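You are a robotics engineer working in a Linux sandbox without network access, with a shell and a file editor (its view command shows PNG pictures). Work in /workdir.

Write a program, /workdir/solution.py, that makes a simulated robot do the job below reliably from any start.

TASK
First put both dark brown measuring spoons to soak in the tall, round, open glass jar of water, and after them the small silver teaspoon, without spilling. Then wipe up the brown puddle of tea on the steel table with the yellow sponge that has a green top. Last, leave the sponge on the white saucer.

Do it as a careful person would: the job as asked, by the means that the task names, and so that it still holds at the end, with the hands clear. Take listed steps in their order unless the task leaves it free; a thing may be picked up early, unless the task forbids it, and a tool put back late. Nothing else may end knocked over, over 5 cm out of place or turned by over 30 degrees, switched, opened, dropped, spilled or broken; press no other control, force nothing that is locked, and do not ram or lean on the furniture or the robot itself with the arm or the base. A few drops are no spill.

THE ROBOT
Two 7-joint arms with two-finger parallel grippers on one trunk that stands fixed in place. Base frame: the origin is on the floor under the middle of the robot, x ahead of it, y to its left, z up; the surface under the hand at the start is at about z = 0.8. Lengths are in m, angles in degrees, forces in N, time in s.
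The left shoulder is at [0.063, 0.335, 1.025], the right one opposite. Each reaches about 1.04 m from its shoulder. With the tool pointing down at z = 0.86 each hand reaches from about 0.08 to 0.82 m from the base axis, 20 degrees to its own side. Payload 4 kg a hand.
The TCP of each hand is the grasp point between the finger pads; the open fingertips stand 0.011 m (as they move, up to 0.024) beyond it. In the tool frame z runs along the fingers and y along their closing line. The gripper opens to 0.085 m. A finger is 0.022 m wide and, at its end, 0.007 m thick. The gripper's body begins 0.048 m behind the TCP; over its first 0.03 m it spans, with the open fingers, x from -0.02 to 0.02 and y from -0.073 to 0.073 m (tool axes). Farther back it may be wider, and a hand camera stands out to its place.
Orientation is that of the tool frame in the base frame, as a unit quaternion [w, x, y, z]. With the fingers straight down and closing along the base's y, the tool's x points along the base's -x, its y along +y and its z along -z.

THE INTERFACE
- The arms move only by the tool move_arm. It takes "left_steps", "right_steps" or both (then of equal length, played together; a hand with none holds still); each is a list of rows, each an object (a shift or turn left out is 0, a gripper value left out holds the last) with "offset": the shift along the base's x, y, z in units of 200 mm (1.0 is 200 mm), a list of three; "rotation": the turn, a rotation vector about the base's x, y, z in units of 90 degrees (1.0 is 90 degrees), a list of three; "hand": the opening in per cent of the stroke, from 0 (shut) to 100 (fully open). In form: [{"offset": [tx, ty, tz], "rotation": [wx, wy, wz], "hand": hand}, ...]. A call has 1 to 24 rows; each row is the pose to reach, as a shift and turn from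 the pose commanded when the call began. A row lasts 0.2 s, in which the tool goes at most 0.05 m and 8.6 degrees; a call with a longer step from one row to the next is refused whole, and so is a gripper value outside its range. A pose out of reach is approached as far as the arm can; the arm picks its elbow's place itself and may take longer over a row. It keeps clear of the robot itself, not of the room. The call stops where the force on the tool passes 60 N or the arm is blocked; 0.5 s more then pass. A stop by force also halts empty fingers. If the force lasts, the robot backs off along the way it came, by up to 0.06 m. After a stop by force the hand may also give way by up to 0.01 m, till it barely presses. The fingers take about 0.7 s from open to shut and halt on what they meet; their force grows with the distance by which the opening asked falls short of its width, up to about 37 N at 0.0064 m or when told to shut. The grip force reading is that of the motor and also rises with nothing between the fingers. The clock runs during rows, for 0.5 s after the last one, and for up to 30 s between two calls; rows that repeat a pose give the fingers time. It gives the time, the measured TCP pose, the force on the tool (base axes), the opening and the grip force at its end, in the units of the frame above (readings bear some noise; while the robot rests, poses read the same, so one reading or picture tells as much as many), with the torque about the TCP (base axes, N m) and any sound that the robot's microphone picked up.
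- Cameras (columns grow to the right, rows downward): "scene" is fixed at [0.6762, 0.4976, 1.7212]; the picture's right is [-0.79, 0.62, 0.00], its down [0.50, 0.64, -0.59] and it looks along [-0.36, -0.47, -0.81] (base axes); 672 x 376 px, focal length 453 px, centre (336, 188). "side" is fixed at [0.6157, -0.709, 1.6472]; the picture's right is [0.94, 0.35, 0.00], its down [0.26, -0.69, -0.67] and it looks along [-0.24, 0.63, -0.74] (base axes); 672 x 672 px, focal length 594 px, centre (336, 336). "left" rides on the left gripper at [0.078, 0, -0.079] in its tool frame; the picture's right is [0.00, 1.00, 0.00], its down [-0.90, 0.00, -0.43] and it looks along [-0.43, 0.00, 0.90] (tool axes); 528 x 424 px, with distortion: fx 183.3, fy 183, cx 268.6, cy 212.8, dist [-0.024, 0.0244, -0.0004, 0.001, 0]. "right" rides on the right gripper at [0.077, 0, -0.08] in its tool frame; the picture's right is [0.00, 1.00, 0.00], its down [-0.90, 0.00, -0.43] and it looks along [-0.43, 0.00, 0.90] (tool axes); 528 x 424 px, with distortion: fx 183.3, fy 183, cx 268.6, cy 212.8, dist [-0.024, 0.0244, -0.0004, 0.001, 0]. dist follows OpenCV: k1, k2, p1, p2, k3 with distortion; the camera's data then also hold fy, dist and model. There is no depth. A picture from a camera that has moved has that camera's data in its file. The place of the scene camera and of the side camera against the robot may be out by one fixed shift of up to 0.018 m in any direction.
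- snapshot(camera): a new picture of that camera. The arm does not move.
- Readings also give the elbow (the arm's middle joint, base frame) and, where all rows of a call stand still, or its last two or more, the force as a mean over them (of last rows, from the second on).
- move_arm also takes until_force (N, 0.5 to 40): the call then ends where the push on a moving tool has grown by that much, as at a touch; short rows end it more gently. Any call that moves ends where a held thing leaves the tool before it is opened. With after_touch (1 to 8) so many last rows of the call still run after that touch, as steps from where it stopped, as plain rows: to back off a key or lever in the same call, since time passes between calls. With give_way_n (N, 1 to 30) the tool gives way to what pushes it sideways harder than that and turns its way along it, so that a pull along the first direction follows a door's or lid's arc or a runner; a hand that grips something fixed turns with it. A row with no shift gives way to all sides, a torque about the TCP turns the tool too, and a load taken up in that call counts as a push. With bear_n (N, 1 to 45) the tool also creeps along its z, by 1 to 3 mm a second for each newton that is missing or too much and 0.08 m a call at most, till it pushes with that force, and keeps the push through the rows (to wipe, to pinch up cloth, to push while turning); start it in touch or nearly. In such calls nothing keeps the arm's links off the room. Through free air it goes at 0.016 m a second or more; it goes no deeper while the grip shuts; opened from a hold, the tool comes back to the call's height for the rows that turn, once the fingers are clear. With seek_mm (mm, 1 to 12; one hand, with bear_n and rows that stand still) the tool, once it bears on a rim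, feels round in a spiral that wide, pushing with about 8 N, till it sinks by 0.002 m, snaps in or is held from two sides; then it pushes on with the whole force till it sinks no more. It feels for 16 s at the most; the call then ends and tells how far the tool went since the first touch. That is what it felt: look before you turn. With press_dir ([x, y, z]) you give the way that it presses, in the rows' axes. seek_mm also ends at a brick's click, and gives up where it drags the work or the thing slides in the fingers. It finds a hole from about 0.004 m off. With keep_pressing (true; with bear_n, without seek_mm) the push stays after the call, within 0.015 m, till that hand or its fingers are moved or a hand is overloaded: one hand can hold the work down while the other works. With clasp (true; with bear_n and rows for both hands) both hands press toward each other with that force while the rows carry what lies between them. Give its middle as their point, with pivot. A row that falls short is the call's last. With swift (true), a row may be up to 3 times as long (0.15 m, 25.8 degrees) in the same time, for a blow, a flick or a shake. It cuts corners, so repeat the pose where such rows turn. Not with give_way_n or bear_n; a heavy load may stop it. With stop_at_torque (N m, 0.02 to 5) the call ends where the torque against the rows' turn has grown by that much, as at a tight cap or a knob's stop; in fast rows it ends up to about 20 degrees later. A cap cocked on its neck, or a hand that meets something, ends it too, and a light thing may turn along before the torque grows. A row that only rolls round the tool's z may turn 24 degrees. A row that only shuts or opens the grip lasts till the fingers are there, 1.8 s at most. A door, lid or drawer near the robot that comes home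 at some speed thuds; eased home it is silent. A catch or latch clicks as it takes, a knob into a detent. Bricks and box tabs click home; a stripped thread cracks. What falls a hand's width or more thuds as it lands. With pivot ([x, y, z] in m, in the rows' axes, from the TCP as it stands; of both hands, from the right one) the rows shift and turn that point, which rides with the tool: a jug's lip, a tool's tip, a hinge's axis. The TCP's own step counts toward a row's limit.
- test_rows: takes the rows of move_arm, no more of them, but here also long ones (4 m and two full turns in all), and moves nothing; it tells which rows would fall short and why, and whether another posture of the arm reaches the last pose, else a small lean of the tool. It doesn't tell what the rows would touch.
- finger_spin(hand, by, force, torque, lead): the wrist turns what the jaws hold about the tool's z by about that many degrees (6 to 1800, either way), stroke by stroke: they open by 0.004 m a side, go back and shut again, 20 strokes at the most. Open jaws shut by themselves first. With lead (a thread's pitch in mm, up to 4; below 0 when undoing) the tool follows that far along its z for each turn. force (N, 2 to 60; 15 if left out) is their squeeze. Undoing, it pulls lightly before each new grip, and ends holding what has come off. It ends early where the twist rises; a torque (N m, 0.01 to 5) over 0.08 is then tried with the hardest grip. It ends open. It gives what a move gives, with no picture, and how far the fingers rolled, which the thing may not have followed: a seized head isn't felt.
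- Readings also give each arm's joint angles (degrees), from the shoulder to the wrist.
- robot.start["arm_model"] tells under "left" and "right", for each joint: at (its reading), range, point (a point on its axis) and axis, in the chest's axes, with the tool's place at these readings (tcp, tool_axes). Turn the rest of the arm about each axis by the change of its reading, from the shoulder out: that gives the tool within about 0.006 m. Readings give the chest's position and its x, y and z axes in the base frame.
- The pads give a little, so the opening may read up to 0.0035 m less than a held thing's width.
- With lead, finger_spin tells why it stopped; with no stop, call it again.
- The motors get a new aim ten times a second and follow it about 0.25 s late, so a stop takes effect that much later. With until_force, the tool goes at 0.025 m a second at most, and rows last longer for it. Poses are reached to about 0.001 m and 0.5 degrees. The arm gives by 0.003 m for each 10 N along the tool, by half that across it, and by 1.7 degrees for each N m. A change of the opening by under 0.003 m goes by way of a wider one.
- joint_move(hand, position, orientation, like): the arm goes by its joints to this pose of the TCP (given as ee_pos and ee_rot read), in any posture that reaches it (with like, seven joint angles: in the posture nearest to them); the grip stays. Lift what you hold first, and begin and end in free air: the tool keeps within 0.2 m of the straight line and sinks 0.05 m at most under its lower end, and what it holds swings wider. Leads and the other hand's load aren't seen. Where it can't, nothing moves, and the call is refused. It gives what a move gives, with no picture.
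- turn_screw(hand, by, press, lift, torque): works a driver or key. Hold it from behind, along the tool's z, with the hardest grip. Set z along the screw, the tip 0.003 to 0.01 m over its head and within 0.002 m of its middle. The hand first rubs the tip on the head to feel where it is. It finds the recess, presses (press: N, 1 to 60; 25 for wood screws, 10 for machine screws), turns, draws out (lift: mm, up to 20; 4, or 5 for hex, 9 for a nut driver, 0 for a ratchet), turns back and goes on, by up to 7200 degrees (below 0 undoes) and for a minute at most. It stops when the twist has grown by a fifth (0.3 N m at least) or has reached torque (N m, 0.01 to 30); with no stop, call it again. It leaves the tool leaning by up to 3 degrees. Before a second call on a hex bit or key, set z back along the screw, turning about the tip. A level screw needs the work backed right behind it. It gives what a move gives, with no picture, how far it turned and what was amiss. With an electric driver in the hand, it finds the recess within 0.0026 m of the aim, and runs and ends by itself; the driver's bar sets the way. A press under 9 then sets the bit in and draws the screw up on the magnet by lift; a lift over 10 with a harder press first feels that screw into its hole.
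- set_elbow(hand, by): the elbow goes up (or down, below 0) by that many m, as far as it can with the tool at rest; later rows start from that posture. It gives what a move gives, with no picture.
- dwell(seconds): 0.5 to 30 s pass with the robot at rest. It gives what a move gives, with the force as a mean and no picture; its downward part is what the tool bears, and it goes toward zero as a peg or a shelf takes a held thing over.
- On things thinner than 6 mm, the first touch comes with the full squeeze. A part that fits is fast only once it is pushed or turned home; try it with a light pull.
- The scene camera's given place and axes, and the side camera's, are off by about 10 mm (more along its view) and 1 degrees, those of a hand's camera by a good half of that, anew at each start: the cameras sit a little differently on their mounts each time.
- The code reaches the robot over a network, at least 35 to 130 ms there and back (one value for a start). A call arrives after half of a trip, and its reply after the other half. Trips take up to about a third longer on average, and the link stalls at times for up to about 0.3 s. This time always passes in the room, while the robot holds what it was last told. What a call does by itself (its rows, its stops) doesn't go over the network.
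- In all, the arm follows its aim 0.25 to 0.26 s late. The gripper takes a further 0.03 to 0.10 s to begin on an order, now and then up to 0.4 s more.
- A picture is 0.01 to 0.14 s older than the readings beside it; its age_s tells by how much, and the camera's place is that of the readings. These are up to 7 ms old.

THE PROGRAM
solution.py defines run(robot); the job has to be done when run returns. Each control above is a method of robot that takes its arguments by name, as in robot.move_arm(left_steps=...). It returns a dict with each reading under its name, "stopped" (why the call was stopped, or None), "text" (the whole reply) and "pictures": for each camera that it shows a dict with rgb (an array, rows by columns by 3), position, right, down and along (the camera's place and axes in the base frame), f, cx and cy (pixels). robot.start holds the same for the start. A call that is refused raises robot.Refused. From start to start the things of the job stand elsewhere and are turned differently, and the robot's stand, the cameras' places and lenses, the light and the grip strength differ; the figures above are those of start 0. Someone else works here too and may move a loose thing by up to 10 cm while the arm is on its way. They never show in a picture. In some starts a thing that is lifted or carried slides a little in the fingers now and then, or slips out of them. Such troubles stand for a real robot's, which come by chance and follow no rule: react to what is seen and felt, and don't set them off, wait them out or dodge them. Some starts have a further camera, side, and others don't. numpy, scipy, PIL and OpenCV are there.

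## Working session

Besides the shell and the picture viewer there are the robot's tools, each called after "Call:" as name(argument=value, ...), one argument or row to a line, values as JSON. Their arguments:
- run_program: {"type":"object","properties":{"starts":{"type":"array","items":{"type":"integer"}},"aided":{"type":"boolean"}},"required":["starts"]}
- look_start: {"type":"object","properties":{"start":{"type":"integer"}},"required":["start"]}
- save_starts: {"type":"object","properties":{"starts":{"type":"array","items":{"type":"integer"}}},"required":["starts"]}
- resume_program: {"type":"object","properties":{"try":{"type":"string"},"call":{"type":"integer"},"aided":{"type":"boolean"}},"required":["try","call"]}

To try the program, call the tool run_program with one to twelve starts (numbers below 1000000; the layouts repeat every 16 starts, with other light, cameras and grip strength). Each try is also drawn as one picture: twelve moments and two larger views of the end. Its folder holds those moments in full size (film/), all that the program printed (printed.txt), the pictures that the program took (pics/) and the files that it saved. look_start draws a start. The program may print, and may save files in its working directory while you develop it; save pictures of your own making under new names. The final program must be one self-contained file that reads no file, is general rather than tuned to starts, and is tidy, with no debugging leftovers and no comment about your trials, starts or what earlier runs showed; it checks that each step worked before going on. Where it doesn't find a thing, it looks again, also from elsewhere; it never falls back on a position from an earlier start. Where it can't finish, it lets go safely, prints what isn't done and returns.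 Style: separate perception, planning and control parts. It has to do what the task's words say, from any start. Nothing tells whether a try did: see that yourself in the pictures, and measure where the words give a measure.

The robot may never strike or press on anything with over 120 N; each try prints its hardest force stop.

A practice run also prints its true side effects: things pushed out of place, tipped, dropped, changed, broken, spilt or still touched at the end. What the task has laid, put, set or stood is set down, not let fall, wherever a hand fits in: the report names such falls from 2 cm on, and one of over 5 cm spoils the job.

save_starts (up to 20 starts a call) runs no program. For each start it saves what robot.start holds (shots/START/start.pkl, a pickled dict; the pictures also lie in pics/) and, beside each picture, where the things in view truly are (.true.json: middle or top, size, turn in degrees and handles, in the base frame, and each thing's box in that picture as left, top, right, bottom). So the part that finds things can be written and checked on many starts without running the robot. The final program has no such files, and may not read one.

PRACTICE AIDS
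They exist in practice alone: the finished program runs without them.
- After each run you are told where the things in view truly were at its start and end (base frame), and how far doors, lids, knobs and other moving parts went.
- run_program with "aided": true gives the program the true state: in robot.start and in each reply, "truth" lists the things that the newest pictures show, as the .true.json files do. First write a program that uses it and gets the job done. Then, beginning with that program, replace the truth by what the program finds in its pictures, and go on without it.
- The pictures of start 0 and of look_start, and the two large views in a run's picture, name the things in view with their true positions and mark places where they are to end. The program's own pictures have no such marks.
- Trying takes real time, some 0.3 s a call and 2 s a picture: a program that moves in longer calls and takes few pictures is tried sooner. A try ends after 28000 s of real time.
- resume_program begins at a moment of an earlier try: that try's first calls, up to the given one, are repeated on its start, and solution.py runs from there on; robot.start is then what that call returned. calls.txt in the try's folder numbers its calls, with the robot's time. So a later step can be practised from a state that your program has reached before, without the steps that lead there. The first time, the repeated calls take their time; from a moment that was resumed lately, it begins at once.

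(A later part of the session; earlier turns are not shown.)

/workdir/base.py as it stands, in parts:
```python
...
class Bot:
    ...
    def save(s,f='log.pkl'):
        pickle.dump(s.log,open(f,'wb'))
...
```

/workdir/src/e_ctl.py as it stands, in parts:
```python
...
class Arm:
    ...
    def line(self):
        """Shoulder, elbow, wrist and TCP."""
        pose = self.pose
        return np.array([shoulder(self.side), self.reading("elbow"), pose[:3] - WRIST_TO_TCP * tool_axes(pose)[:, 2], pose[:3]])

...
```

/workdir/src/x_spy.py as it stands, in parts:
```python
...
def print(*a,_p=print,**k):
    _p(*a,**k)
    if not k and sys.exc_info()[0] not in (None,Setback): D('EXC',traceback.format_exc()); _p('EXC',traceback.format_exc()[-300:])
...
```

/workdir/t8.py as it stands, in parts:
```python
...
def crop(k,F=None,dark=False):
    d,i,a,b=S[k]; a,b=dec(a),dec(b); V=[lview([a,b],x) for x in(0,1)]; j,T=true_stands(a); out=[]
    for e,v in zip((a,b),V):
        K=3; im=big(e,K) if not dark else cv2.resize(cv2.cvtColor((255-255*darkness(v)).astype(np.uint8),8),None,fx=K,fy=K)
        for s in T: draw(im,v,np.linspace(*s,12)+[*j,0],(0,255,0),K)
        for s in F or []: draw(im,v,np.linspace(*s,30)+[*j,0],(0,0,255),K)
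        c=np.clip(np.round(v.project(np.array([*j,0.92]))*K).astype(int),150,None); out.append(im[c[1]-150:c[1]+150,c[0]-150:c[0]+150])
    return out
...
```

```bash
cd /workdir; cat src/b_kin.py; sed -n '1,192p;268,342p;390,399p' src/c_see.py
```

```text
# ======================================================================================
# Geometry and kinematics
#
# A pose is [x, y, z, yaw, pitch, roll]. With all angles zero the fingers point down and
# the hand camera is on the robot's side. A positive pitch swings the fingers toward the
# yaw's direction, so that the camera comes to lie underneath. The yaw is not wrapped.
# ======================================================================================

MIRROR = {"left": -1, "right": 1}
UPPER_ARM, FOREARM, WRIST_TO_TCP = 0.4208, 0.3143, 0.3095
JOINT_LOW = np.array([-150, -110, -1, 14, -158, 20, -158])
JOINT_HIGH = np.array([150, 110, 1, 140, 158, 113, 158])
CAMERA_IN_TOOL = np.array([0.077, 0.0, -0.08])
PINCH = np.array([0.0, 0.0, 0.021])
FULL_OPENING = 0.085


def turn(axis, angle):
    """Rotation matrices about a base axis (0, 1, 2), for any array of angles."""
    angle = np.radians(angle)
    i, j = (axis + 1) % 3, (axis + 2) % 3
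    matrix = np.zeros(np.shape(angle) + (3, 3))
    matrix[..., axis, axis] = 1
    matrix[..., i, i] = matrix[..., j, j] = np.cos(angle)
    matrix[..., j, i] = np.sin(angle)
    matrix[..., i, j] = -np.sin(angle)
    return matrix


def tool_axes(pose):
    pose = np.asarray(pose, float)
    return turn(2, pose[..., 3]) @ turn(0, pose[..., 5]) @ turn(1, 180 - pose[..., 4])


def heading(angle):
    angle = np.radians(angle)
    return np.stack([np.cos(angle), np.sin(angle)], -1)


def bearing(vector):
    vector = np.asarray(vector)
    return np.degrees(np.arctan2(vector[..., 1], vector[..., 0]))


def wrap(angle, period=360):
    return (angle + period / 2) % period - period / 2


def best_of(rated):
    """The best of (rating, thing) pairs, or None if there are none."""
    return max(rated, key=lambda entry: entry[0], default=(0, None))[1]


def ring(middle, radius, z):
    return np.array([[*(middle[:2] + radius * heading(angle)), z] for angle in range(0, 360, 30)])


def distance(a, b):
    return np.linalg.norm(np.asarray(a)[..., :2] - np.asarray(b)[..., :2], axis=-1)


def segment_distance(points, a, b):
    along = np.clip((points - a) @ (b - a) / max((b - a) @ (b - a), 1e-12), 0, 1)
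    return np.linalg.norm(points - a - along[..., None] * (b - a), axis=-1)


def placed(poses, points):
    """Points fixed to the tool, at each of the poses."""
    poses = np.atleast_2d(poses)
    return points @ np.swapaxes(tool_axes(poses), 1, 2) + poses[:, None, :3]


def pose_placing(point_in_tool, point, yaw, pitch=0.0, roll=0.0):
    """The pose that brings a point fixed to the tool to a point in the room."""
    pose = np.array([0, 0, 0, yaw, pitch, roll], float)
    pose[:3] = np.asarray(point) - tool_axes(pose) @ point_in_tool
    return pose


def shifted(pose, dx=0.0, dy=0.0, dz=0.0):
    return pose + np.array([dx, dy, dz, 0, 0, 0])


def at_height(pose, z):
    return shifted(pose, dz=z - pose[2])


def shoulder(side):
    return np.array([0.06, -0.33 * MIRROR[side], 1.0247])


def joint_angles(side, poses):
    """Inverse kinematics with the elbow straight up; NaN where a pose is out of reach."""
    poses = np.atleast_2d(poses)
    axes = tool_axes(poses)
    wrist = poses[:, :3] - WRIST_TO_TCP * axes[:, :, 2] - shoulder(side)
    reach = np.linalg.norm(wrist, axis=1)
    with np.errstate(invalid="ignore"):
        elbow = 180 - np.degrees(np.arccos((UPPER_ARM**2 + FOREARM**2 - reach**2) / (2 * UPPER_ARM * FOREARM)))
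        lift = np.degrees(np.arccos(wrist[:, 2] / reach)
                          - np.arccos((UPPER_ARM**2 + reach**2 - FOREARM**2) / (2 * UPPER_ARM * reach)))
    swing = bearing(wrist)
    rest = np.swapaxes(turn(2, swing) @ turn(1, lift + elbow), 1, 2) @ axes @ turn(2, 180)
    first = np.degrees(np.arctan2(rest[:, 1, 2], rest[:, 0, 2]))
    bend = np.degrees(np.arccos(np.clip(rest[:, 2, 2], -1, 1)))
    last = np.degrees(np.arctan2(rest[:, 2, 1], -rest[:, 2, 0]))
    sign = MIRROR[side]
    return np.stack([sign * swing, lift, 0 * lift, elbow, -sign * first, bend, -sign * last], 1)


def joint_margins(side, poses):
    """Degrees left to the nearest joint limit at each pose; far below zero where the arm can't get there."""
    poses = np.atleast_2d(poses)
    angles = joint_angles(side, poses)
    margins = np.delete(np.minimum(angles - JOINT_LOW, JOINT_HIGH - angles), 2, axis=1).min(1)
    same_turn = np.abs(poses[:, 3] - rough_yaw(side, angles[:, 0], angles[:, 6])) < 180
    return np.where(same_turn, margins, -99.0)


def rough_yaw(side, first_joint, last_joint):
    """Tells which whole turn an unwrapped yaw is in."""
    return MIRROR[side] * (first_joint + last_joint - 180)


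def joint_margin(side, path):
    """The least margin along a finely sampled path."""
    jumps = np.abs(np.diff(joint_angles(side, path), axis=0))
    return -99.0 if (jumps > 30).any() else float(joint_margins(side, path).min())


def path_lengths(waypoints, step, turn_step):
    """Running length of a path, counted in steps of the given size."""
    change = np.diff(waypoints, axis=0)
    size = np.maximum(np.linalg.norm(change[:, :3], axis=1) / step,
                      np.linalg.norm(change[:, 3:], axis=1) / turn_step)
    return np.concatenate([[0], np.cumsum(size + 1e-9)])


def poses_along(waypoints, lengths, at):
    return np.stack([np.interp(at, lengths, column) for column in np.asarray(waypoints).T], 1)


def sample_path(waypoints, step=0.02, turn_step=6.0):
    lengths = path_lengths(waypoints, step, turn_step)
    return poses_along(waypoints, lengths, np.union1d(np.arange(0, lengths[-1], 1.0), lengths))



# ======================================================================================
# Perception: pictures and outlines
# ======================================================================================

CELL = 0.0025


@dataclass(frozen=True)
class Cue:
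    """What marks a thing's edge: a mix of log colours that is lower inside it or, with no mix, any contrast.

    Edges steeper than faint (per pixel) all count much alike.
    """
    mix: tuple
    faint: float
    blur: float = 0.8

    def edges(self, light):
        """The gradient, and the field that weights() is tested against."""
        channel = cv2.GaussianBlur(light @ np.float32(self.mix or (1 / 3,) * 3), (0, 0), self.blur)
        gradient = np.dstack([cv2.Sobel(channel, cv2.CV_32F, *order, scale=1 / 8) for order in ((1, 0), (0, 1))])
        if self.mix:
            return gradient, gradient / np.sqrt((gradient**2).sum(2, keepdims=True) + self.faint**2)
        levels = np.clip(gradient * 1000 + 128.5, 0, 255).astype(np.uint8)
        shading = np.dstack([cv2.medianBlur(levels[..., axis].copy(), 15) for axis in (0, 1)])
        gx, gy = np.moveaxis(gradient - (np.float32(shading) - 128) / 1000, 2, 0)
        grain = cv2.GaussianBlur(np.dstack([gx * gx - gy * gy, 2 * gx * gy, gx * gx + gy * gy]), (0, 0), 0.6)
        return gradient, grain / (grain[..., 2:] + self.faint**2)

    def weights(self, normals):
        """Where the normal is zero, any contrast counts against the thing."""
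        x, y = normals[..., 0], normals[..., 1]
        return normals if self.mix else np.stack([x * x - y * y, 2 * x * y, x * x + y * y - 1], -1)


DARK = Cue((1 / 3, 1 / 3, 1 / 3), 0.06)
WATER_BLUE = Cue((1, -0.5, -0.5), 0.008, blur=1.2)
GREEN = Cue((1, -1, 0), 0.04)
CONTRAST = Cue((), 0.012)
SILVER = Cue((), 0.02)


def sample(image, pixels):
    flat = pixels.reshape(-1, 2).T[::-1]
    channels = np.moveaxis(np.atleast_3d(image), 2, 0)
    values = [ndimage.map_coordinates(channel, flat, order=1, mode="nearest") for channel in channels]
    return np.stack(values, -1).reshape(*pixels.shape[:-1], len(values))


class View:
    """A picture of a hand camera; mount is the camera's place and rotation vector in the tool frame."""

    def __init__(self, picture, tool_pose, mount):
        self.picture = picture
        self.light = np.log(picture["rgb"].astype(np.float32) + 12)
        self.edges = functools.cache(lambda cue, light=self.light: cue.edges(light))
        self.focal = np.array([picture["f"], picture.get("fy", picture["f"])])
        self.centre = np.array([picture["cx"], picture["cy"]])
        self.distortion = picture.get("dist", np.zeros(5))
        self.last_free_row = picture["cy"] + 0.1 * picture["f"]
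        self.place(tool_pose, mount)

    def place(self, tool_pose, mount):
        self.tool_pose, self.mount = tool_pose, mount
        axes = tool_axes(tool_pose)
        self.position = tool_pose[:3] + axes @ mount[:3]
        self.axes = axes @ Rotation.from_rotvec(mount[3:]).as_matrix()
        return self

    def with_mount(self, mount):
        return copy.copy(self).place(self.tool_pose, mount)

    def in_tool_frame(self):
        """The same view for things fixed to the tool, which may lie between the fingers."""
        return self.down_to(1.1).place(np.array([0, 0, 0, 0, 180, 0]), self.mount)

    def down_to(self, slope):
        """The same view, used only as far as this below the picture's centre (in focal lengths)."""
        view = copy.copy(self)
        view.last_free_row = self.centre[1] + slope * self.focal[1]
        return view

    def project(self, points):
        """Pixels of the points; those behind the camera land far outside the picture."""
        x, y, depth = np.moveaxis((points - self.position) @ self.axes, -1, 0)
        x, y = (np.where(depth > 0.01, np.clip(v / np.maximum(depth, 0.01), -3, 3), 3) for v in (x, y))
        k1, k2, p1, p2, k3 = self.distortion
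        r2 = np.minimum(x * x + y * y, 4)
        gain = 1 + r2 * (k1 + r2 * (k2 + r2 * k3))
        bent = [x * gain + 2 * p1 * x * y + p2 * (r2 + 2 * x * x), y * gain + p1 * (r2 + 2 * y * y) + 2 * p2 * x * y]
        return np.stack(bent, -1) * self.focal + self.centre

    def shows(self, pixels):
        """True for pixels inside the picture and above the fingers."""
        return (pixels > 2).all(-1) & (pixels[..., 0] < self.light.shape[1] - 3) & (pixels[..., 1] < self.last_free_row)

    def from_above(self, grid, z):
        """The picture laid flat on a level plane, and the part of that which it shows."""
        pixels = self.project(np.dstack([grid, np.full(grid.shape[:2], z)])).astype(np.float32)
        return cv2.remap(self.light, pixels, None, cv2.INTER_LINEAR, borderMode=cv2.BORDER_REPLICATE), self.shows(pixels)


def ground_grid(low, high):
    """The (x, y) of each cell of a map; x grows with the column and y with the row."""
    return np.dstack(np.meshgrid(np.arange(low[0], high[0], CELL), np.arange(low[1], high[1], CELL)))


def grid_round(middle, reach):
    return ground_grid(middle[:2] - reach, middle[:2] + reach)


@dataclass
class Outline:
    """Points on a thing's edges, with the edges' directions (anticlockwise as seen).

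    part numbers the pieces that are judged apart.
    """
    points: np.ndarray
    tangents: np.ndarray
    part: np.ndarray
    cue: Cue

    @classmethod
    def of(cls, curves, cue, parts=None):
        """From a list of polylines."""
        steps = np.vstack([np.diff(curve, axis=0) for curve in curves])
        return cls(np.vstack([(curve[1:] + curve[:-1]) / 2 for curve in curves]),
                   steps / np.linalg.norm(steps, axis=1, keepdims=True),
                   np.repeat(parts or range(len(curves)), [len(curve) - 1 for curve in curves]), cue)

    def moved(self, axes, origin):
        """Several axes and origins give a stack of outlines, which are scored all at once."""
        axes = np.swapaxes(axes, -1, -2)
        return replace(self, points=self.points @ axes + origin[..., None, :], tangents=self.tangents @ axes)

    def only(self, chosen):
        return Outline(self.points[chosen], self.tangents[chosen], self.part[chosen], self.cue)

    def with_margin(self, width):
        """The same, with points round it that have to be free of edges."""
        points = self.points + width * self.tangents[:, [1, 0, 2]] * [1, -1, 0]
        clear = np.flatnonzero([distance(point, self.points).min() > 0.9 * width for point in points])[::2]
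        return Outline(np.vstack([self.points, points[clear]]), np.vstack([self.tangents, 0 * points[clear]]),
                       np.append(self.part, self.part[clear]), self.cue)

    def at(self, place):
        """Lying at (x, y, angle)."""
        place = np.asarray(place, float)
        return self.moved(turn(2, place[..., 2]), place * [1, 1, 0])

    def projected(self, view):
        """Its pixels, and its outward normals there."""
        pixels = view.project(self.points)
        along = view.project(self.points + 0.001 * self.tangents) - pixels
        return pixels, along[..., ::-1] * [-1, 1] / (np.linalg.norm(along, axis=-1, keepdims=True) + 1e-9)

    def support(self, view):
        """How well each point lies on an edge of the picture (1 at best), and whether it is in view."""
        pixels, normals = self.projected(view)
        shown = view.shows(pixels)
        return (sample(view.edges(self.cue)[1], pixels) * self.cue.weights(normals)).sum(-1) * shown, shown

    def score(self, views):
        return sum(self.support(view)[0].mean(-1) for view in views)

    def visible_score(self, view, least_share):
        """The mean support of what is in view, for an outline of which a part is hidden."""
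        support, shown = self.support(view)
        return support.sum() / max(shown.sum(), least_share * len(shown))

    def part_scores(self, views):
        """The mean support of each part; low for a part of which little is in view."""
        support, shown = np.sum([self.support(view) for view in views], axis=0)
        return np.bincount(self.part, support) / np.maximum(np.bincount(self.part, shown), 0.7 * np.bincount(self.part))

    def nearest_edges(self, view, reach):
        """The strongest edge within reach (pixels) of each point: its pixel, and its normal or zero if there is none."""
        pixels, normals = self.projected(view)
        steps = np.arange(-reach, reach + 0.1, 0.2)
        rise = (sample(view.edges(self.cue)[0], pixels[:, None] + steps[:, None] * normals[:, None]) * normals[:, None]).sum(-1)
        rise = rise if self.cue.mix else np.abs(rise)
        peak = np.maximum(rise - 0.7 * rise.max(1, keepdims=True), 0) + 1e-9
        found = view.shows(pixels) & (rise.max(1) > np.maximum(rise[:, [0, -1]].max(1), self.cue.faint / 2))
        return pixels + (peak @ steps / peak.sum(1))[:, None] * normals, normals * found[:, None]


def ellipse(middle, half_length, half_width, count, first=0, last=360):
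    flat = heading(np.linspace(first, last, count + 1)) * [half_length, half_width]
    return np.column_stack([flat, np.zeros(count + 1)]) + middle

# Perception: the cameras' mounts
# ======================================================================================

def pad_outline():
    """The edges of the wide open finger pads that a hand's own camera sees, in the tool frame."""
    near, far, tip, root = 0.0125, -0.0105, 0.0107, -0.0281
    face, bevel, back = 0.04285, 0.0434, 0.0487
    lines = np.array([[(near, bevel, root + 0.002), (near, bevel, tip - 0.003)],
                      [(near - 0.003, bevel, tip), (far + 0.003, face, tip)],
                      [(far, face, tip - 0.003), (far, face, root + 0.003)],
                      [(near, back, tip - 0.013), (near, back, root + 0.002)],
                      [(near, back - 0.001, root), (near, bevel + 0.001, root)]])
    lines = np.vstack([lines, lines[:, ::-1] * [1, -1, 1]])
    return Outline.of([np.linspace(a, b, 5 + int(np.linalg.norm(b - a) / 0.002)) for a, b in lines], DARK)


def stated_mount(picture, tool_pose):
    axes = tool_axes(tool_pose)
    turned = np.array([picture[name] for name in ("right", "down", "along")]) @ axes
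    return np.concatenate([(picture["position"] - tool_pose[:3]) @ axes, Rotation.from_matrix(turned.T).as_rotvec()])


class Calibration:
    """Finds how a hand camera really sits, from views taken with the fingers wide open."""

    def __init__(self, views):
        """The fingers, which stay put while all else blurs in the pictures' mean, give the camera's shift."""
        mean = {**views[0].picture, "rgb": np.mean([view.picture["rgb"] for view in views], 0)}
        self.views, self.pads = views, pad_outline()
        self.fingers = View(mean, views[0].tool_pose, views[0].mount).in_tool_frame()
        roughly = replace(self.pads, cue=replace(DARK, blur=2.5))
        shifts = itertools.product(*(np.arange(-reach, reach, 0.003) for reach in (0.021, 0.018, 0.027)))
        self.mount = max((self.fingers.mount + [*shift, 0, 0, 0] for shift in shifts),
                         key=lambda mount: roughly.score([self.fingers.with_mount(mount)]))
        self.refine([], tilt_spread=0.0005)

    def refine(self, things, tilt_spread=0.009):
        """Things on the table, as (outline, place), give its tilt: all views must show them at one place."""
        def model(values):
            mount, places = values[:6], values[6:].reshape(-1, 3)
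            views = [view.with_mount(mount) for view in self.views]
            outlines = [outline.at(place) for (outline, _), place in zip(things, places)]
            return [(self.fingers.with_mount(mount), self.pads, 3.0), *itertools.product(views, outlines, [1.0])]

        start = np.concatenate([self.mount, *(place for _, place in things)])
        spread = np.array([0.01] * 3 + [tilt_spread] * 3 + [0.02, 0.02, 10] * len(things))
        self.mount = fit_to_edges(model, start, spread, (5, 3.5, 2.5, 2))[:6]


# ======================================================================================
# Perception: the things
# ======================================================================================

def spoon_outline(kind):
    """The spoon's middle is over the origin and its bowl lies along x."""
    along = np.arange(0, kind.handle[-1][0], 0.003)
    right = np.column_stack([along, -kind.width(along) / 2, TABLE_Z + kind.height(along)])
    left = (right * [1, -1, 1])[::-1]
    bowl = [ellipse([kind.bowl_at, 0, TABLE_Z + kind.bowl_height], kind.bowl_length / 2, kind.bowl_width / 2, 18, *arc)
            for arc in ((-160, 0), (0, 160))]
    outline = Outline.of([right, left, np.linspace(left[-1], right[0], 7), *bowl], DARK if kind.dark else SILVER,
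                         [0, 0, 0, 1, 2])
    return outline.at((-kind.length / 2, 0, 0))


def side_outline(kind):
    """The same spoon as it looks from its side."""
    along = np.arange(0, kind.handle[-1][0], 0.003)
    faces = [np.column_stack([along, 0 * along, TABLE_Z + kind.height(along) + off]) for off in (-0.0007, 0.0007)]
    middle = np.array([kind.bowl_at, 0, TABLE_Z + kind.bowl_height])
    back = middle + ellipse(0, kind.bowl_length / 2, kind.bowl_depth, 20, 195, 345)[:, [0, 2, 1]]
    rim = middle + np.outer(np.linspace(0.5, -0.5, 21), [kind.bowl_length, 0, 0])
    return Outline.of([*faces, back, rim], SILVER).at((-kind.length / 2, 0, 0))


def sponge_in_fingers(view):
    """True if the sponge's green top runs evenly through the fingers."""
    view = view.in_tool_frame()
    along = 0.002 * np.arange(-35, 36)
    light = sample(view.light, view.project(np.outer(along, [1, 0, 0]) + [0, 0, 0.002]))
    stretches, _ = ndimage.label(light[:, 1] - light[:, 0] > 0.15)
    green = along[(stretches == stretches[35]) & (stretches > 0)]
    return len(green) > 30 and abs(green.mean()) < 0.016
```

Call:
run_program(
  starts=[100,101,102,103,104,105,106,107,108,109,110,111],
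)

```text
start 100: the program ran to its end; ended at 305 s after 148 calls; force stops 0; side effects: none; picture: runs/032_start100/film.png
truly, at the start (base frame, m): measuring spoon middle [0.472, 0.249, 0.803], turned 0.0 degrees; glass storage jar middle [0.6, 0.05, 0.882], turned 64.0 degrees; measuring spoon middle [0.469, 0.178, 0.803], turned 0.0 degrees; teaspoon middle [0.423, 0.37, 0.807], turned -13.0 degrees; sponge middle [0.393, 0.058, 0.816]; saucer middle [0.456, -0.202, 0.81], turned 23.0 degrees
truly, at the end (base frame, m): measuring spoon middle [0.599, 0.04, 0.886], turned 101.0 degrees; glass storage jar middle [0.6, 0.05, 0.882], turned 64.0 degrees; measuring spoon middle [0.628, 0.028, 0.895], turned 97.0 degrees; teaspoon middle [0.597, 0.027, 0.87], turned 157.0 degrees; sponge middle [0.457, -0.2, 0.827]; saucer middle [0.456, -0.202, 0.81], turned 23.0 degrees; rock sugar tub middle [0.75, -0.51, 0.835], turned -87.0 degrees; soaking tub middle [0.507, 0.755, 0.847], turned -89.0 degrees
truly, parts that move: front handle of the herb box turns from 0 (shut) to 95 (open) degrees: 0 at the start, 0 to 0 on the way, 0 at the end
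The job is done.

start 101: the program ran to its end; ended at 319 s after 160 calls; force stops 0; side effects: none; picture: runs/032_start101/film.png
truly, at the start (base frame, m): measuring spoon middle [0.422, 0.149, 0.803], turned 0.0 degrees; glass storage jar middle [0.539, 0.283, 0.882], turned -155.0 degrees; measuring spoon middle [0.419, 0.078, 0.803], turned 0.0 degrees; teaspoon middle [0.376, 0.276, 0.807], turned -172.0 degrees; sponge middle [0.417, -0.056, 0.816]; saucer middle [0.418, -0.415, 0.81], turned 133.0 degrees
truly, at the end (base frame, m): measuring spoon middle [0.532, 0.274, 0.887], turned 91.0 degrees; glass storage jar middle [0.539, 0.283, 0.882], turned -155.0 degrees; measuring spoon middle [0.558, 0.278, 0.895], turned 78.0 degrees; teaspoon middle [0.538, 0.279, 0.86], turned 160.0 degrees; sponge middle [0.417, -0.414, 0.827]; saucer middle [0.418, -0.415, 0.81], turned 133.0 degrees; soaking tub middle [0.457, 0.655, 0.847], turned -89.0 degrees; rock sugar tub middle [0.7, -0.61, 0.835], turned -87.0 degrees
truly, parts that move: front handle of the herb box turns from 0 (shut) to 95 (open) degrees: 0 at the start, 0 to 0 on the way, 0 at the end; front handle of the second large storage box turns from 0 (shut) to 95 (open) degrees: 0 at the start, 0 to 0 on the way, 0 at the end; front handle of the first large storage box turns from 0 (shut) to 95 (open) degrees: 0 at the start, 0 to 0 on the way, 0 at the end
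The job is done.

start 102: the program ran to its end; ended at 320 s after 146 calls; force stops 0; side effects: none; picture: runs/032_start102/film.png
truly, at the start (base frame, m): measuring spoon middle [0.373, 0.199, 0.803], turned 0.0 degrees; glass storage jar middle [0.619, 0.288, 0.882], turned 142.0 degrees; measuring spoon middle [0.37, 0.128, 0.803], turned 0.0 degrees; teaspoon middle [0.302, 0.382, 0.807], turned -36.0 degrees; sponge middle [0.282, -0.172, 0.816]; saucer middle [0.314, -0.344, 0.81], turned 3.0 degrees
truly, at the end (base frame, m): measuring spoon middle [0.631, 0.286, 0.886], turned 150.0 degrees; glass storage jar middle [0.619, 0.288, 0.882], turned 142.0 degrees; measuring spoon middle [0.622, 0.26, 0.894], turned 172.0 degrees; teaspoon middle [0.629, 0.276, 0.867], turned 60.0 degrees; sponge middle [0.317, -0.346, 0.827]; saucer middle [0.314, -0.344, 0.81], turned 3.0 degrees; rock sugar tub middle [0.65, -0.56, 0.835], turned -87.0 degrees; soaking tub middle [0.407, 0.705, 0.847], turned -89.0 degrees
truly, parts that move: front handle of the herb box turns from 0 (shut) to 95 (open) degrees: 0 at the start, 0 to 0 on the way, 0 at the end; front handle of the second large storage box turns from 0 (shut) to 95 (open) degrees: 0 at the start, 0 to 0 on the way, 0 at the end; front handle of the first large storage box turns from 0 (shut) to 95 (open) degrees: 0 at the start, 0 to 0 on the way, 0 at the end
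The job is done.

start 103: the program ran to its end; ended at 299 s after 135 calls; force stops 0; side effects: none; picture: runs/032_start103/film.png
truly, at the start (base frame, m): measuring spoon middle [0.473, 0.149, 0.803], turned 0.0 degrees; glass storage jar middle [0.805, 0.2, 0.882], turned 140.0 degrees; measuring spoon middle [0.47, 0.078, 0.803], turned 0.0 degrees; teaspoon middle [0.458, 0.314, 0.807], turned 134.0 degrees; sponge middle [0.432, -0.153, 0.816]; saucer middle [0.521, -0.435, 0.81], turned -1.0 degrees
truly, at the end (base frame, m): measuring spoon middle [0.811, 0.191, 0.886], turned 141.0 degrees; glass storage jar middle [0.805, 0.2, 0.882], turned 140.0 degrees; measuring spoon middle [0.816, 0.164, 0.897], turned 131.0 degrees; teaspoon middle [0.821, 0.192, 0.868], turned 84.0 degrees; sponge middle [0.521, -0.434, 0.827]; saucer middle [0.521, -0.435, 0.81], turned -1.0 degrees; soaking tub middle [0.507, 0.655, 0.847], turned -89.0 degrees
truly, parts that move: front handle of the herb box turns from 0 (shut) to 95 (open) degrees: 0 at the start, 0 to 0 on the way, 0 at the end
The job is done.

start 104: the program ran to its end; ended at 315 s after 146 calls; force stops 0; side effects: none; picture: runs/032_start104/film.png
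truly, at the start (base frame, m): measuring spoon middle [0.422, 0.199, 0.803], turned 0.0 degrees; glass storage jar middle [0.742, 0.368, 0.882], turned -103.0 degrees; measuring spoon middle [0.419, 0.128, 0.803], turned 0.0 degrees; teaspoon middle [0.361, 0.323, 0.807], turned 35.0 degrees; sponge middle [0.459, 0.033, 0.816]; saucer middle [0.488, -0.26, 0.81], turned 178.0 degrees
truly, at the end (base frame, m): measuring spoon middle [0.749, 0.374, 0.892], turned 175.0 degrees; glass storage jar middle [0.742, 0.368, 0.882], turned -103.0 degrees; measuring spoon middle [0.743, 0.358, 0.894], turned -175.0 degrees; teaspoon middle [0.745, 0.359, 0.865], turned 61.0 degrees; sponge middle [0.49, -0.257, 0.827]; saucer middle [0.488, -0.26, 0.81], turned 178.0 degrees; soaking tub middle [0.457, 0.705, 0.847], turned -89.0 degrees; rock sugar tub middle [0.7, -0.56, 0.835], turned -87.0 degrees
truly, parts that move: front handle of the herb box turns from 0 (shut) to 95 (open) degrees: 0 at the start, 0 to 0 on the way, 0 at the end; front handle of the second large storage box turns from 0 (shut) to 95 (open) degrees: 0 at the start, 0 to 0 on the way, 0 at the end; front handle of the first large storage box turns from 0 (shut) to 95 (open) degrees: 0 at the start, 0 to 0 on the way, 0 at the end
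The job is done.

start 105: the program ran to its end; ended at 317 s after 147 calls; force stops 0; side effects: none; picture: runs/032_start105/film.png
truly, at the start (base frame, m): measuring spoon middle [0.423, 0.249, 0.803], turned 0.0 degrees; glass storage jar middle [0.651, 0.35, 0.882], turned 20.0 degrees; measuring spoon middle [0.42, 0.178, 0.803], turned 0.0 degrees; teaspoon middle [0.371, 0.377, 0.807], turned 141.0 degrees; sponge middle [0.416, 0.035, 0.816]; saucer middle [0.641, -0.293, 0.81], turned 93.0 degrees
truly, at the end (base frame, m): measuring spoon middle [0.657, 0.356, 0.891], turned 178.0 degrees; glass storage jar middle [0.65, 0.35, 0.882], turned 20.0 degrees; measuring spoon middle [0.654, 0.335, 0.895], turned -165.0 degrees; teaspoon middle [0.667, 0.346, 0.868], turned 95.0 degrees; sponge middle [0.641, -0.294, 0.827]; saucer middle [0.641, -0.293, 0.81], turned 93.0 degrees; rock sugar tub middle [0.7, -0.51, 0.835], turned -87.0 degrees; soaking tub middle [0.457, 0.755, 0.847], turned -89.0 degrees
truly, parts that move: front handle of the herb box turns from 0 (shut) to 95 (open) degrees: 0 at the start, 0 to 0 on the way, 0 at the end; front handle of the second large storage box turns from 0 (shut) to 95 (open) degrees: 0 at the start, 0 to 0 on the way, 0 at the end; front handle of the first large storage box turns from 0 (shut) to 95 (open) degrees: 0 at the start, 0 to 0 on the way, 0 at the end
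The job is done.

start 106: the program ran to its end; ended at 295 s after 144 calls; force stops 0; side effects: none; picture: runs/032_start106/film.png
truly, at the start (base frame, m): measuring spoon middle [0.423, 0.199, 0.803], turned 0.0 degrees; glass storage jar middle [0.581, 0.08, 0.882], turned 170.0 degrees; measuring spoon middle [0.42, 0.128, 0.803], turned 0.0 degrees; teaspoon middle [0.434, 0.432, 0.807], turned 96.0 degrees; sponge middle [0.365, 0.003, 0.816]; saucer middle [0.526, -0.405, 0.81], turned -67.0 degrees
truly, at the end (base frame, m): measuring spoon middle [0.579, 0.07, 0.886], turned 101.0 degrees; glass storage jar middle [0.581, 0.08, 0.882], turned 170.0 degrees; measuring spoon middle [0.605, 0.076, 0.895], turned 91.0 degrees; teaspoon middle [0.578, 0.059, 0.869], turned 153.0 degrees; sponge middle [0.528, -0.405, 0.827]; saucer middle [0.526, -0.405, 0.81], turned -67.0 degrees; soaking tub middle [0.457, 0.705, 0.847], turned -89.0 degrees; rock sugar tub middle [0.7, -0.56, 0.835], turned -87.0 degrees
truly, parts that move: front handle of the herb box turns from 0 (shut) to 95 (open) degrees: 0 at the start, 0 to 0 on the way, 0 at the end
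The job is done.

start 107: the program ran to its end; ended at 293 s after 141 calls; force stops 0; side effects: none; picture: runs/032_start107/film.png
truly, at the start (base frame, m): measuring spoon middle [0.422, 0.149, 0.803], turned 0.0 degrees; glass storage jar middle [0.677, -0.038, 0.882], turned 152.0 degrees; measuring spoon middle [0.419, 0.078, 0.803], turned 0.0 degrees; teaspoon middle [0.4, 0.24, 0.807], turned 9.0 degrees; sponge middle [0.485, -0.171, 0.816]; saucer middle [0.65, -0.336, 0.81], turned 162.0 degrees
truly, at the end (base frame, m): measuring spoon middle [0.672, -0.055, 0.888], turned 117.0 degrees; glass storage jar middle [0.677, -0.038, 0.882], turned 152.0 degrees; measuring spoon middle [0.687, -0.033, 0.895], turned 104.0 degrees; teaspoon middle [0.687, -0.039, 0.866], turned -145.0 degrees; sponge middle [0.651, -0.333, 0.827]; saucer middle [0.65, -0.336, 0.81], turned 162.0 degrees; soaking tub middle [0.457, 0.655, 0.847], turned -89.0 degrees; rock sugar tub middle [0.7, -0.61, 0.835], turned -87.0 degrees
truly, parts that move: front handle of the herb box turns from 0 (shut) to 95 (open) degrees: 0 at the start, 0 to 0 on the way, 0 at the end
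The job is done.

start 108: the program ran to its end; ended at 672 s after 321 calls; force stops 0; side effects: none; picture: runs/032_start108/film.png
truly, at the start (base frame, m): measuring spoon middle [0.423, 0.199, 0.803], turned 0.0 degrees; glass storage jar middle [0.628, 0.034, 0.882], turned 119.0 degrees; measuring spoon middle [0.42, 0.128, 0.803], turned 0.0 degrees; teaspoon middle [0.469, 0.539, 0.807], turned 176.0 degrees; sponge middle [0.46, -0.012, 0.816]; saucer middle [0.523, -0.381, 0.81], turned -146.0 degrees
truly, at the end (base frame, m): measuring spoon middle [0.633, 0.04, 0.895], turned 145.0 degrees; glass storage jar middle [0.628, 0.034, 0.882], turned 119.0 degrees; measuring spoon middle [0.63, 0.016, 0.891], turned 144.0 degrees; teaspoon middle [0.634, 0.012, 0.869], turned 35.0 degrees; sponge middle [0.524, -0.381, 0.827]; saucer middle [0.523, -0.381, 0.81], turned -146.0 degrees; soaking tub middle [0.457, 0.705, 0.847], turned -89.0 degrees; rock sugar tub middle [0.7, -0.56, 0.835], turned -87.0 degrees
truly, parts that move: front handle of the herb box turns from 0 (shut) to 95 (open) degrees: 0 at the start, 0 to 0 on the way, 0 at the end
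Setback: the left arm did not arrive: what it held slipped out.
Setback: the left arm did not arrive: what it held slipped out.
Setback: the teaspoon is not where it was.
Setback: the left arm did not arrive: what it held slipped out.
The job is done.

start 109: the program ran to its end; ended at 315 s after 159 calls; force stops 0; side effects: none; picture: runs/032_start109/film.png
truly, at the start (base frame, m): measuring spoon middle [0.473, 0.149, 0.803], turned 0.0 degrees; glass storage jar middle [0.731, 0.252, 0.882], turned -31.0 degrees; measuring spoon middle [0.47, 0.078, 0.803], turned 0.0 degrees; teaspoon middle [0.445, 0.451, 0.807], turned 23.0 degrees; sponge middle [0.628, -0.05, 0.816]; saucer middle [0.566, -0.416, 0.81], turned 67.0 degrees
truly, at the end (base frame, m): measuring spoon middle [0.734, 0.242, 0.886], turned 130.0 degrees; glass storage jar middle [0.731, 0.252, 0.882], turned -31.0 degrees; measuring spoon middle [0.753, 0.259, 0.898], turned 105.0 degrees; teaspoon middle [0.742, 0.242, 0.867], turned -167.0 degrees; sponge middle [0.565, -0.417, 0.827]; saucer middle [0.566, -0.416, 0.81], turned 67.0 degrees; soaking tub middle [0.507, 0.655, 0.847], turned -89.0 degrees
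truly, parts that move: front handle of the herb box turns from 0 (shut) to 95 (open) degrees: 0 at the start, 0 to 0 on the way, 0 at the end; front handle of the second large storage box turns from 0 (shut) to 95 (open) degrees: 0 at the start, 0 to 0 on the way, 0 at the end
The job is done.

start 110: the program ran to its end; ended at 316 s after 154 calls; force stops 0; side effects: none; picture: runs/032_start110/film.png
truly, at the start (base frame, m): measuring spoon middle [0.423, 0.199, 0.803], turned 0.0 degrees; glass storage jar middle [0.729, 0.08, 0.882], turned -165.0 degrees; measuring spoon middle [0.42, 0.128, 0.803], turned 0.0 degrees; teaspoon middle [0.403, 0.536, 0.807], turned -3.0 degrees; sponge middle [0.346, -0.058, 0.816]; saucer middle [0.438, -0.348, 0.81], turned -26.0 degrees
truly, at the end (base frame, m): measuring spoon middle [0.724, 0.065, 0.889], turned 107.0 degrees; glass storage jar middle [0.729, 0.08, 0.882], turned -165.0 degrees; measuring spoon middle [0.743, 0.082, 0.896], turned 93.0 degrees; teaspoon middle [0.726, 0.069, 0.861], turned 165.0 degrees; sponge middle [0.437, -0.347, 0.827]; saucer middle [0.438, -0.348, 0.81], turned -26.0 degrees; soaking tub middle [0.457, 0.705, 0.847], turned -89.0 degrees; rock sugar tub middle [0.7, -0.56, 0.835], turned -87.0 degrees
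truly, parts that move: front handle of the herb box turns from 0 (shut) to 95 (open) degrees: 0 at the start, 0 to 0 on the way, 0 at the end
The job is done.

start 111: the program ran to its end; ended at 377 s after 192 calls; force stops 0; side effects: none; picture: runs/032_start111/film.png
truly, at the start (base frame, m): measuring spoon middle [0.423, 0.199, 0.803], turned 0.0 degrees; glass storage jar middle [0.727, -0.009, 0.882], turned 5.0 degrees; measuring spoon middle [0.42, 0.128, 0.803], turned 0.0 degrees; teaspoon middle [0.36, 0.411, 0.807], turned -152.0 degrees; sponge middle [0.34, -0.252, 0.816]; saucer middle [0.643, -0.326, 0.81], turned 133.0 degrees
truly, at the end (base frame, m): measuring spoon middle [0.71, -0.004, 0.894], turned 117.0 degrees; glass storage jar middle [0.725, -0.004, 0.882], turned 4.0 degrees; measuring spoon middle [0.723, -0.01, 0.895], turned -28.0 degrees; teaspoon middle [0.758, 0.002, 0.874], turned 122.0 degrees; sponge middle [0.645, -0.328, 0.827]; saucer middle [0.643, -0.326, 0.81], turned 133.0 degrees; soaking tub middle [0.457, 0.705, 0.847], turned -89.0 degrees; rock sugar tub middle [0.7, -0.56, 0.835], turned -87.0 degrees
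truly, parts that move: front handle of the herb box turns from 0 (shut) to 95 (open) degrees: 0 at the start, 0 to 0 on the way, 0 at the end
Setback: the left arm did not arrive: what it held slipped out.
The job is done.
```

```bash
cd /workdir; cp solution.py solution_032.py; cp -r src src_032; ls runs/032_start100 runs/032_start100/film; ls runs/032_start100/pics | grep png | tail -8; python -c "
from PIL import Image
print(Image.open('runs/032_start100/film.png').size)"
```

```text
runs/032_start100:
calls.txt
film
film.png
pics
printed.txt
solution.py

runs/032_start100/film:
00_0s.png
01_21s.png
02_54s.png
03_72s.png
04_93s.png
05_112s.png
06_137s.png
07_166s.png
08_201s.png
09_226s.png
10_266s.png
11_305s.png
151_right.png
154_right.png
159_right.png
162_right.png
164_right.png
166_right.png
168_right.png
176_right.png
(1280, 1000)
```

View /workdir/runs/032_start111/film.png

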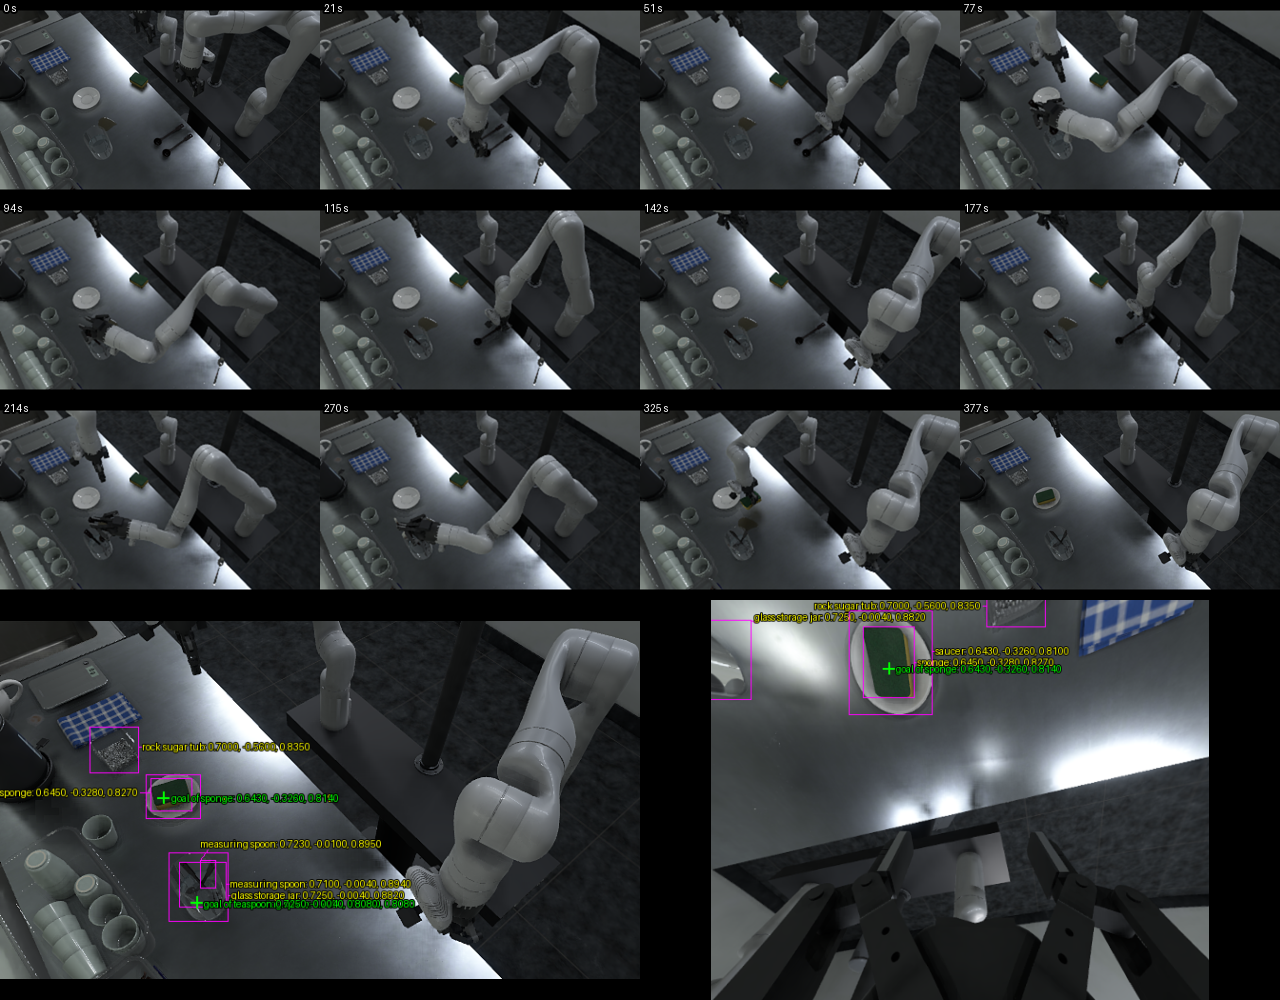

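```bash
cd /workdir; cat > ba.py <<'EOF'
import sys,glob,numpy as np
from PIL import Image,ImageDraw
run=sys.argv[1]; ds=sorted(glob.glob(f'runs/{run}_start*'),key=lambda d:int(d.split('start')[1]))
W,H=330,300
out=Image.new('RGB',(W*6,H*((len(ds)+2)//3)))
for i,d in enumerate(ds):
    fs=sorted(glob.glob(d+'/film/*.png'))
    for j,f in enumerate((fs[0],fs[-1])):
        im=Image.open(f).convert('RGB').crop((100,70,100+W,70+H))
        a=np.asarray(im).astype(float); a=255*(a/255)**0.7
        im=Image.fromarray(a.astype(np.uint8)); ImageDraw.Draw(im).text((3,3),d.split('_')[1]+(' end' if j else ''),fill=(255,255,0))
        out.paste(im,((2*(i%3)+j)*W,(i//3)*H))
out.save('v/ba.png')
EOF
python ba.py 032
```

```text
(no output)
```

View /workdir/v/ba.png

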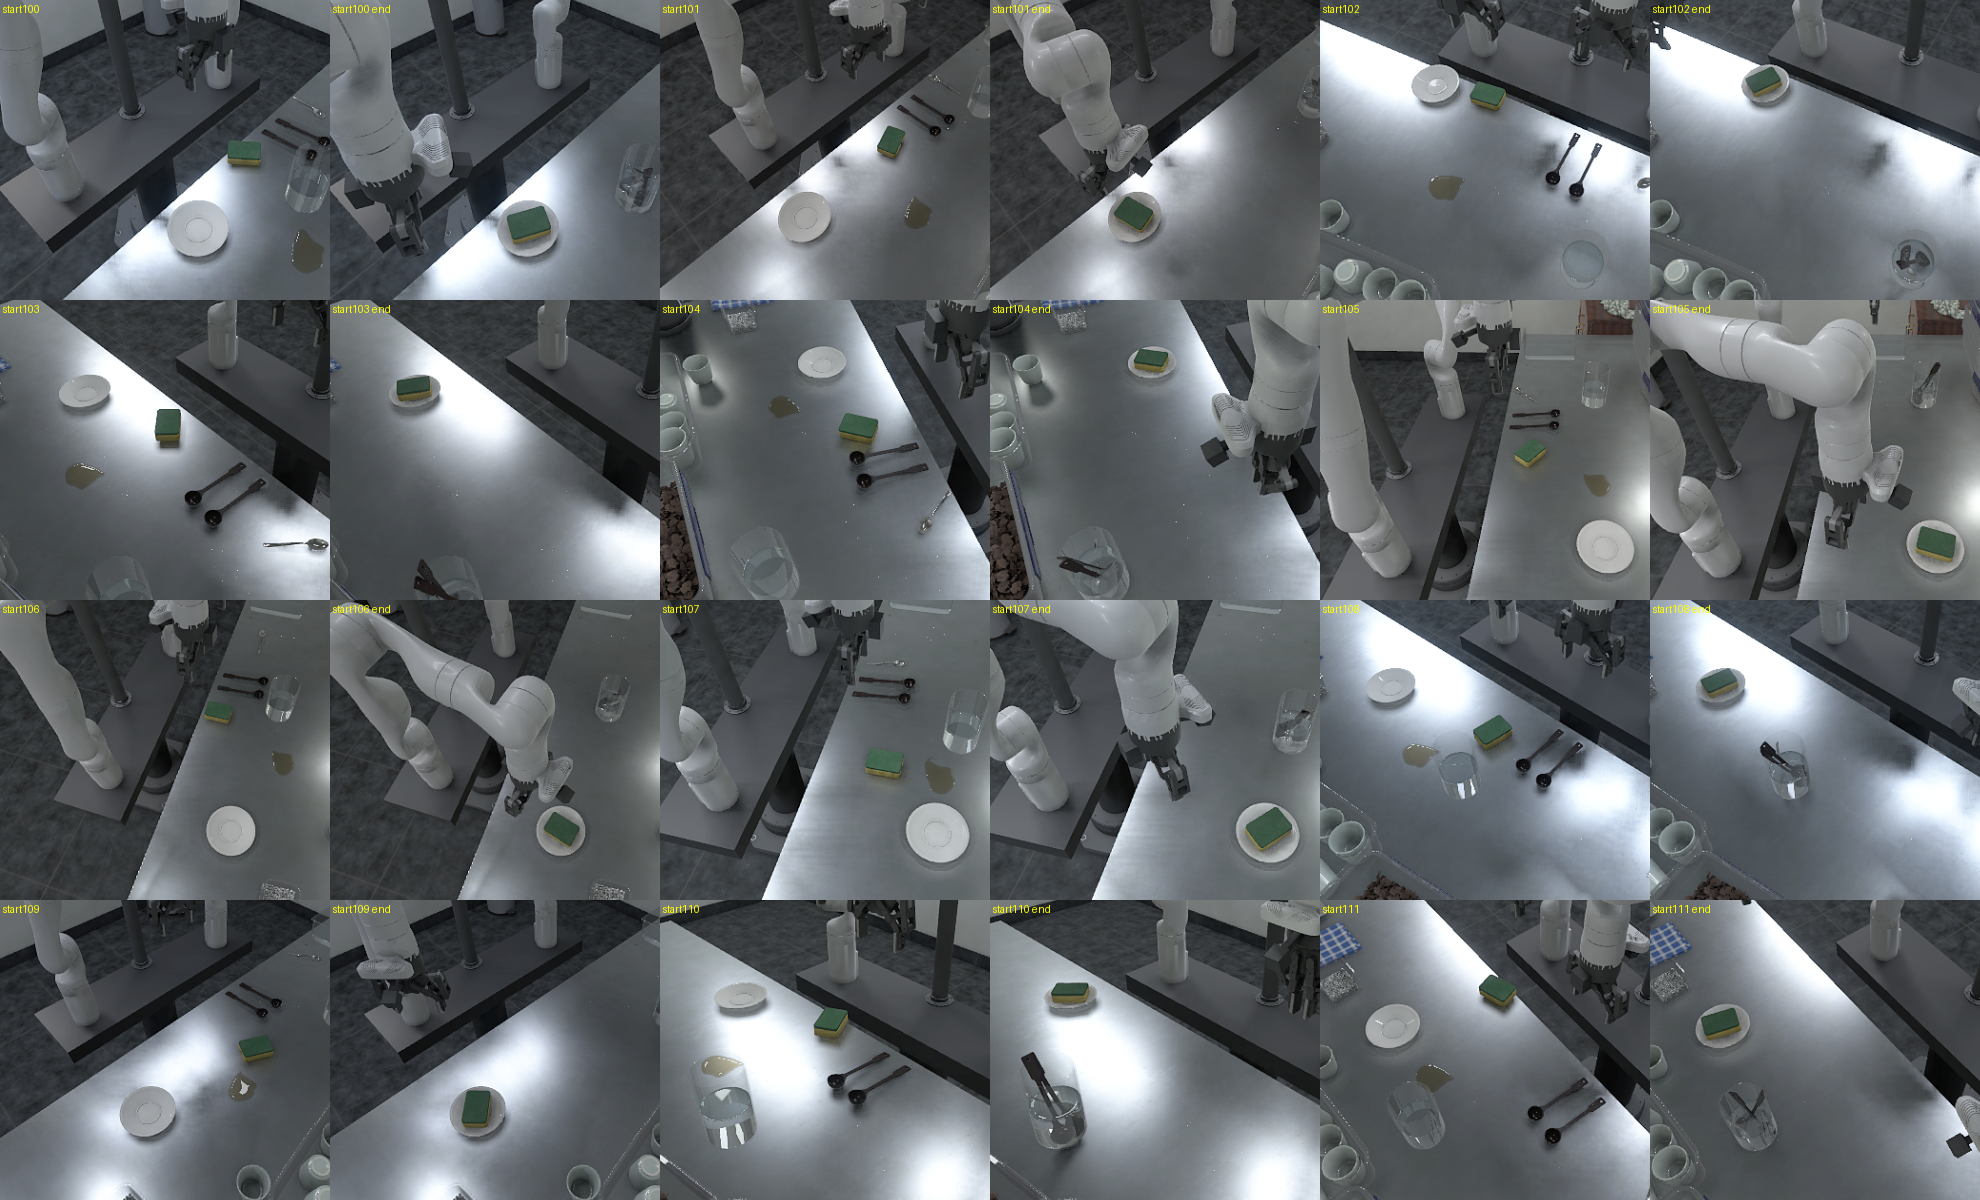

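```bash
cd /workdir; head -5 runs/032_start111/calls.txt | cut -c1-250; grep -n -i "stop" runs/032_start111/calls.txt | cut -c1-170; echo; grep -n -i "stop" runs/032_start108/calls.txt | cut -c1-170
```

```text
1 2.8 s move_arm
2 2.9 s snapshot
3 7.2 s move_arm
4 9.4 s joint_move
5 9.4 s snapshot
```

```bash
cd /workdir; ls runs/032_start111/pics | grep png | tr '\n' ' '; cat > /tmp/m.py <<'EOF'
import sys,glob,numpy as np
from PIL import Image,ImageDraw
fs=sorted(glob.glob('runs/032_start111/film/*.png'))
out=Image.new('RGB',(6*320,2*400))
for i,f in enumerate(fs):
    im=Image.open(f).convert('RGB').crop((170,225,250,325)).resize((320,400),Image.BICUBIC)
    a=np.asarray(im).astype(float); a=np.clip(a*2,0,255); im=Image.fromarray(a.astype(np.uint8))
    d=ImageDraw.Draw(im); d.text((3,3),f.split('/')[-1],fill=(255,255,0)); d.line((30,0,30,400),fill=(255,0,0)); d.line((0,355,320,355),fill=(255,0,0))
    out.paste(im,(i%6*320,i//6*400))
out.save('v/a.png')
EOF
python /tmp/m.py
```

```text
000_left.png 000_right.png 000_scene.png 000_side.png 002_right.png 006_right.png 008_right.png 012_left.png 015_left.png 017_left.png 020_left.png 024_left.png 026_left.png 032_left.png 041_right.png 042_left.png 047_right.png 048_left.png 054_right.png 062_left.png 064_left.png 067_left.png 069_left.png 074_left.png 084_right.png 086_right.png 088_right.png 092_left.png 094_left.png 097_left.png 099_left.png 103_left.png 105_left.png 107_left.png 109_left.png 115_left.png 125_right.png 126_left.png 129_right.png 130_left.png 132_right.png 133_left.png 138_right.png 146_left.png 148_left.png 151_left.png 153_left.png 158_left.png 169_right.png 170_left.png 172_right.png 173_left.png 176_right.png 183_left.png 185_left.png 189_right.png 192_right.png 196_right.png 207_right.png 209_right.png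 211_right.png 213_right.png 215_right.png 223_right.png 
```

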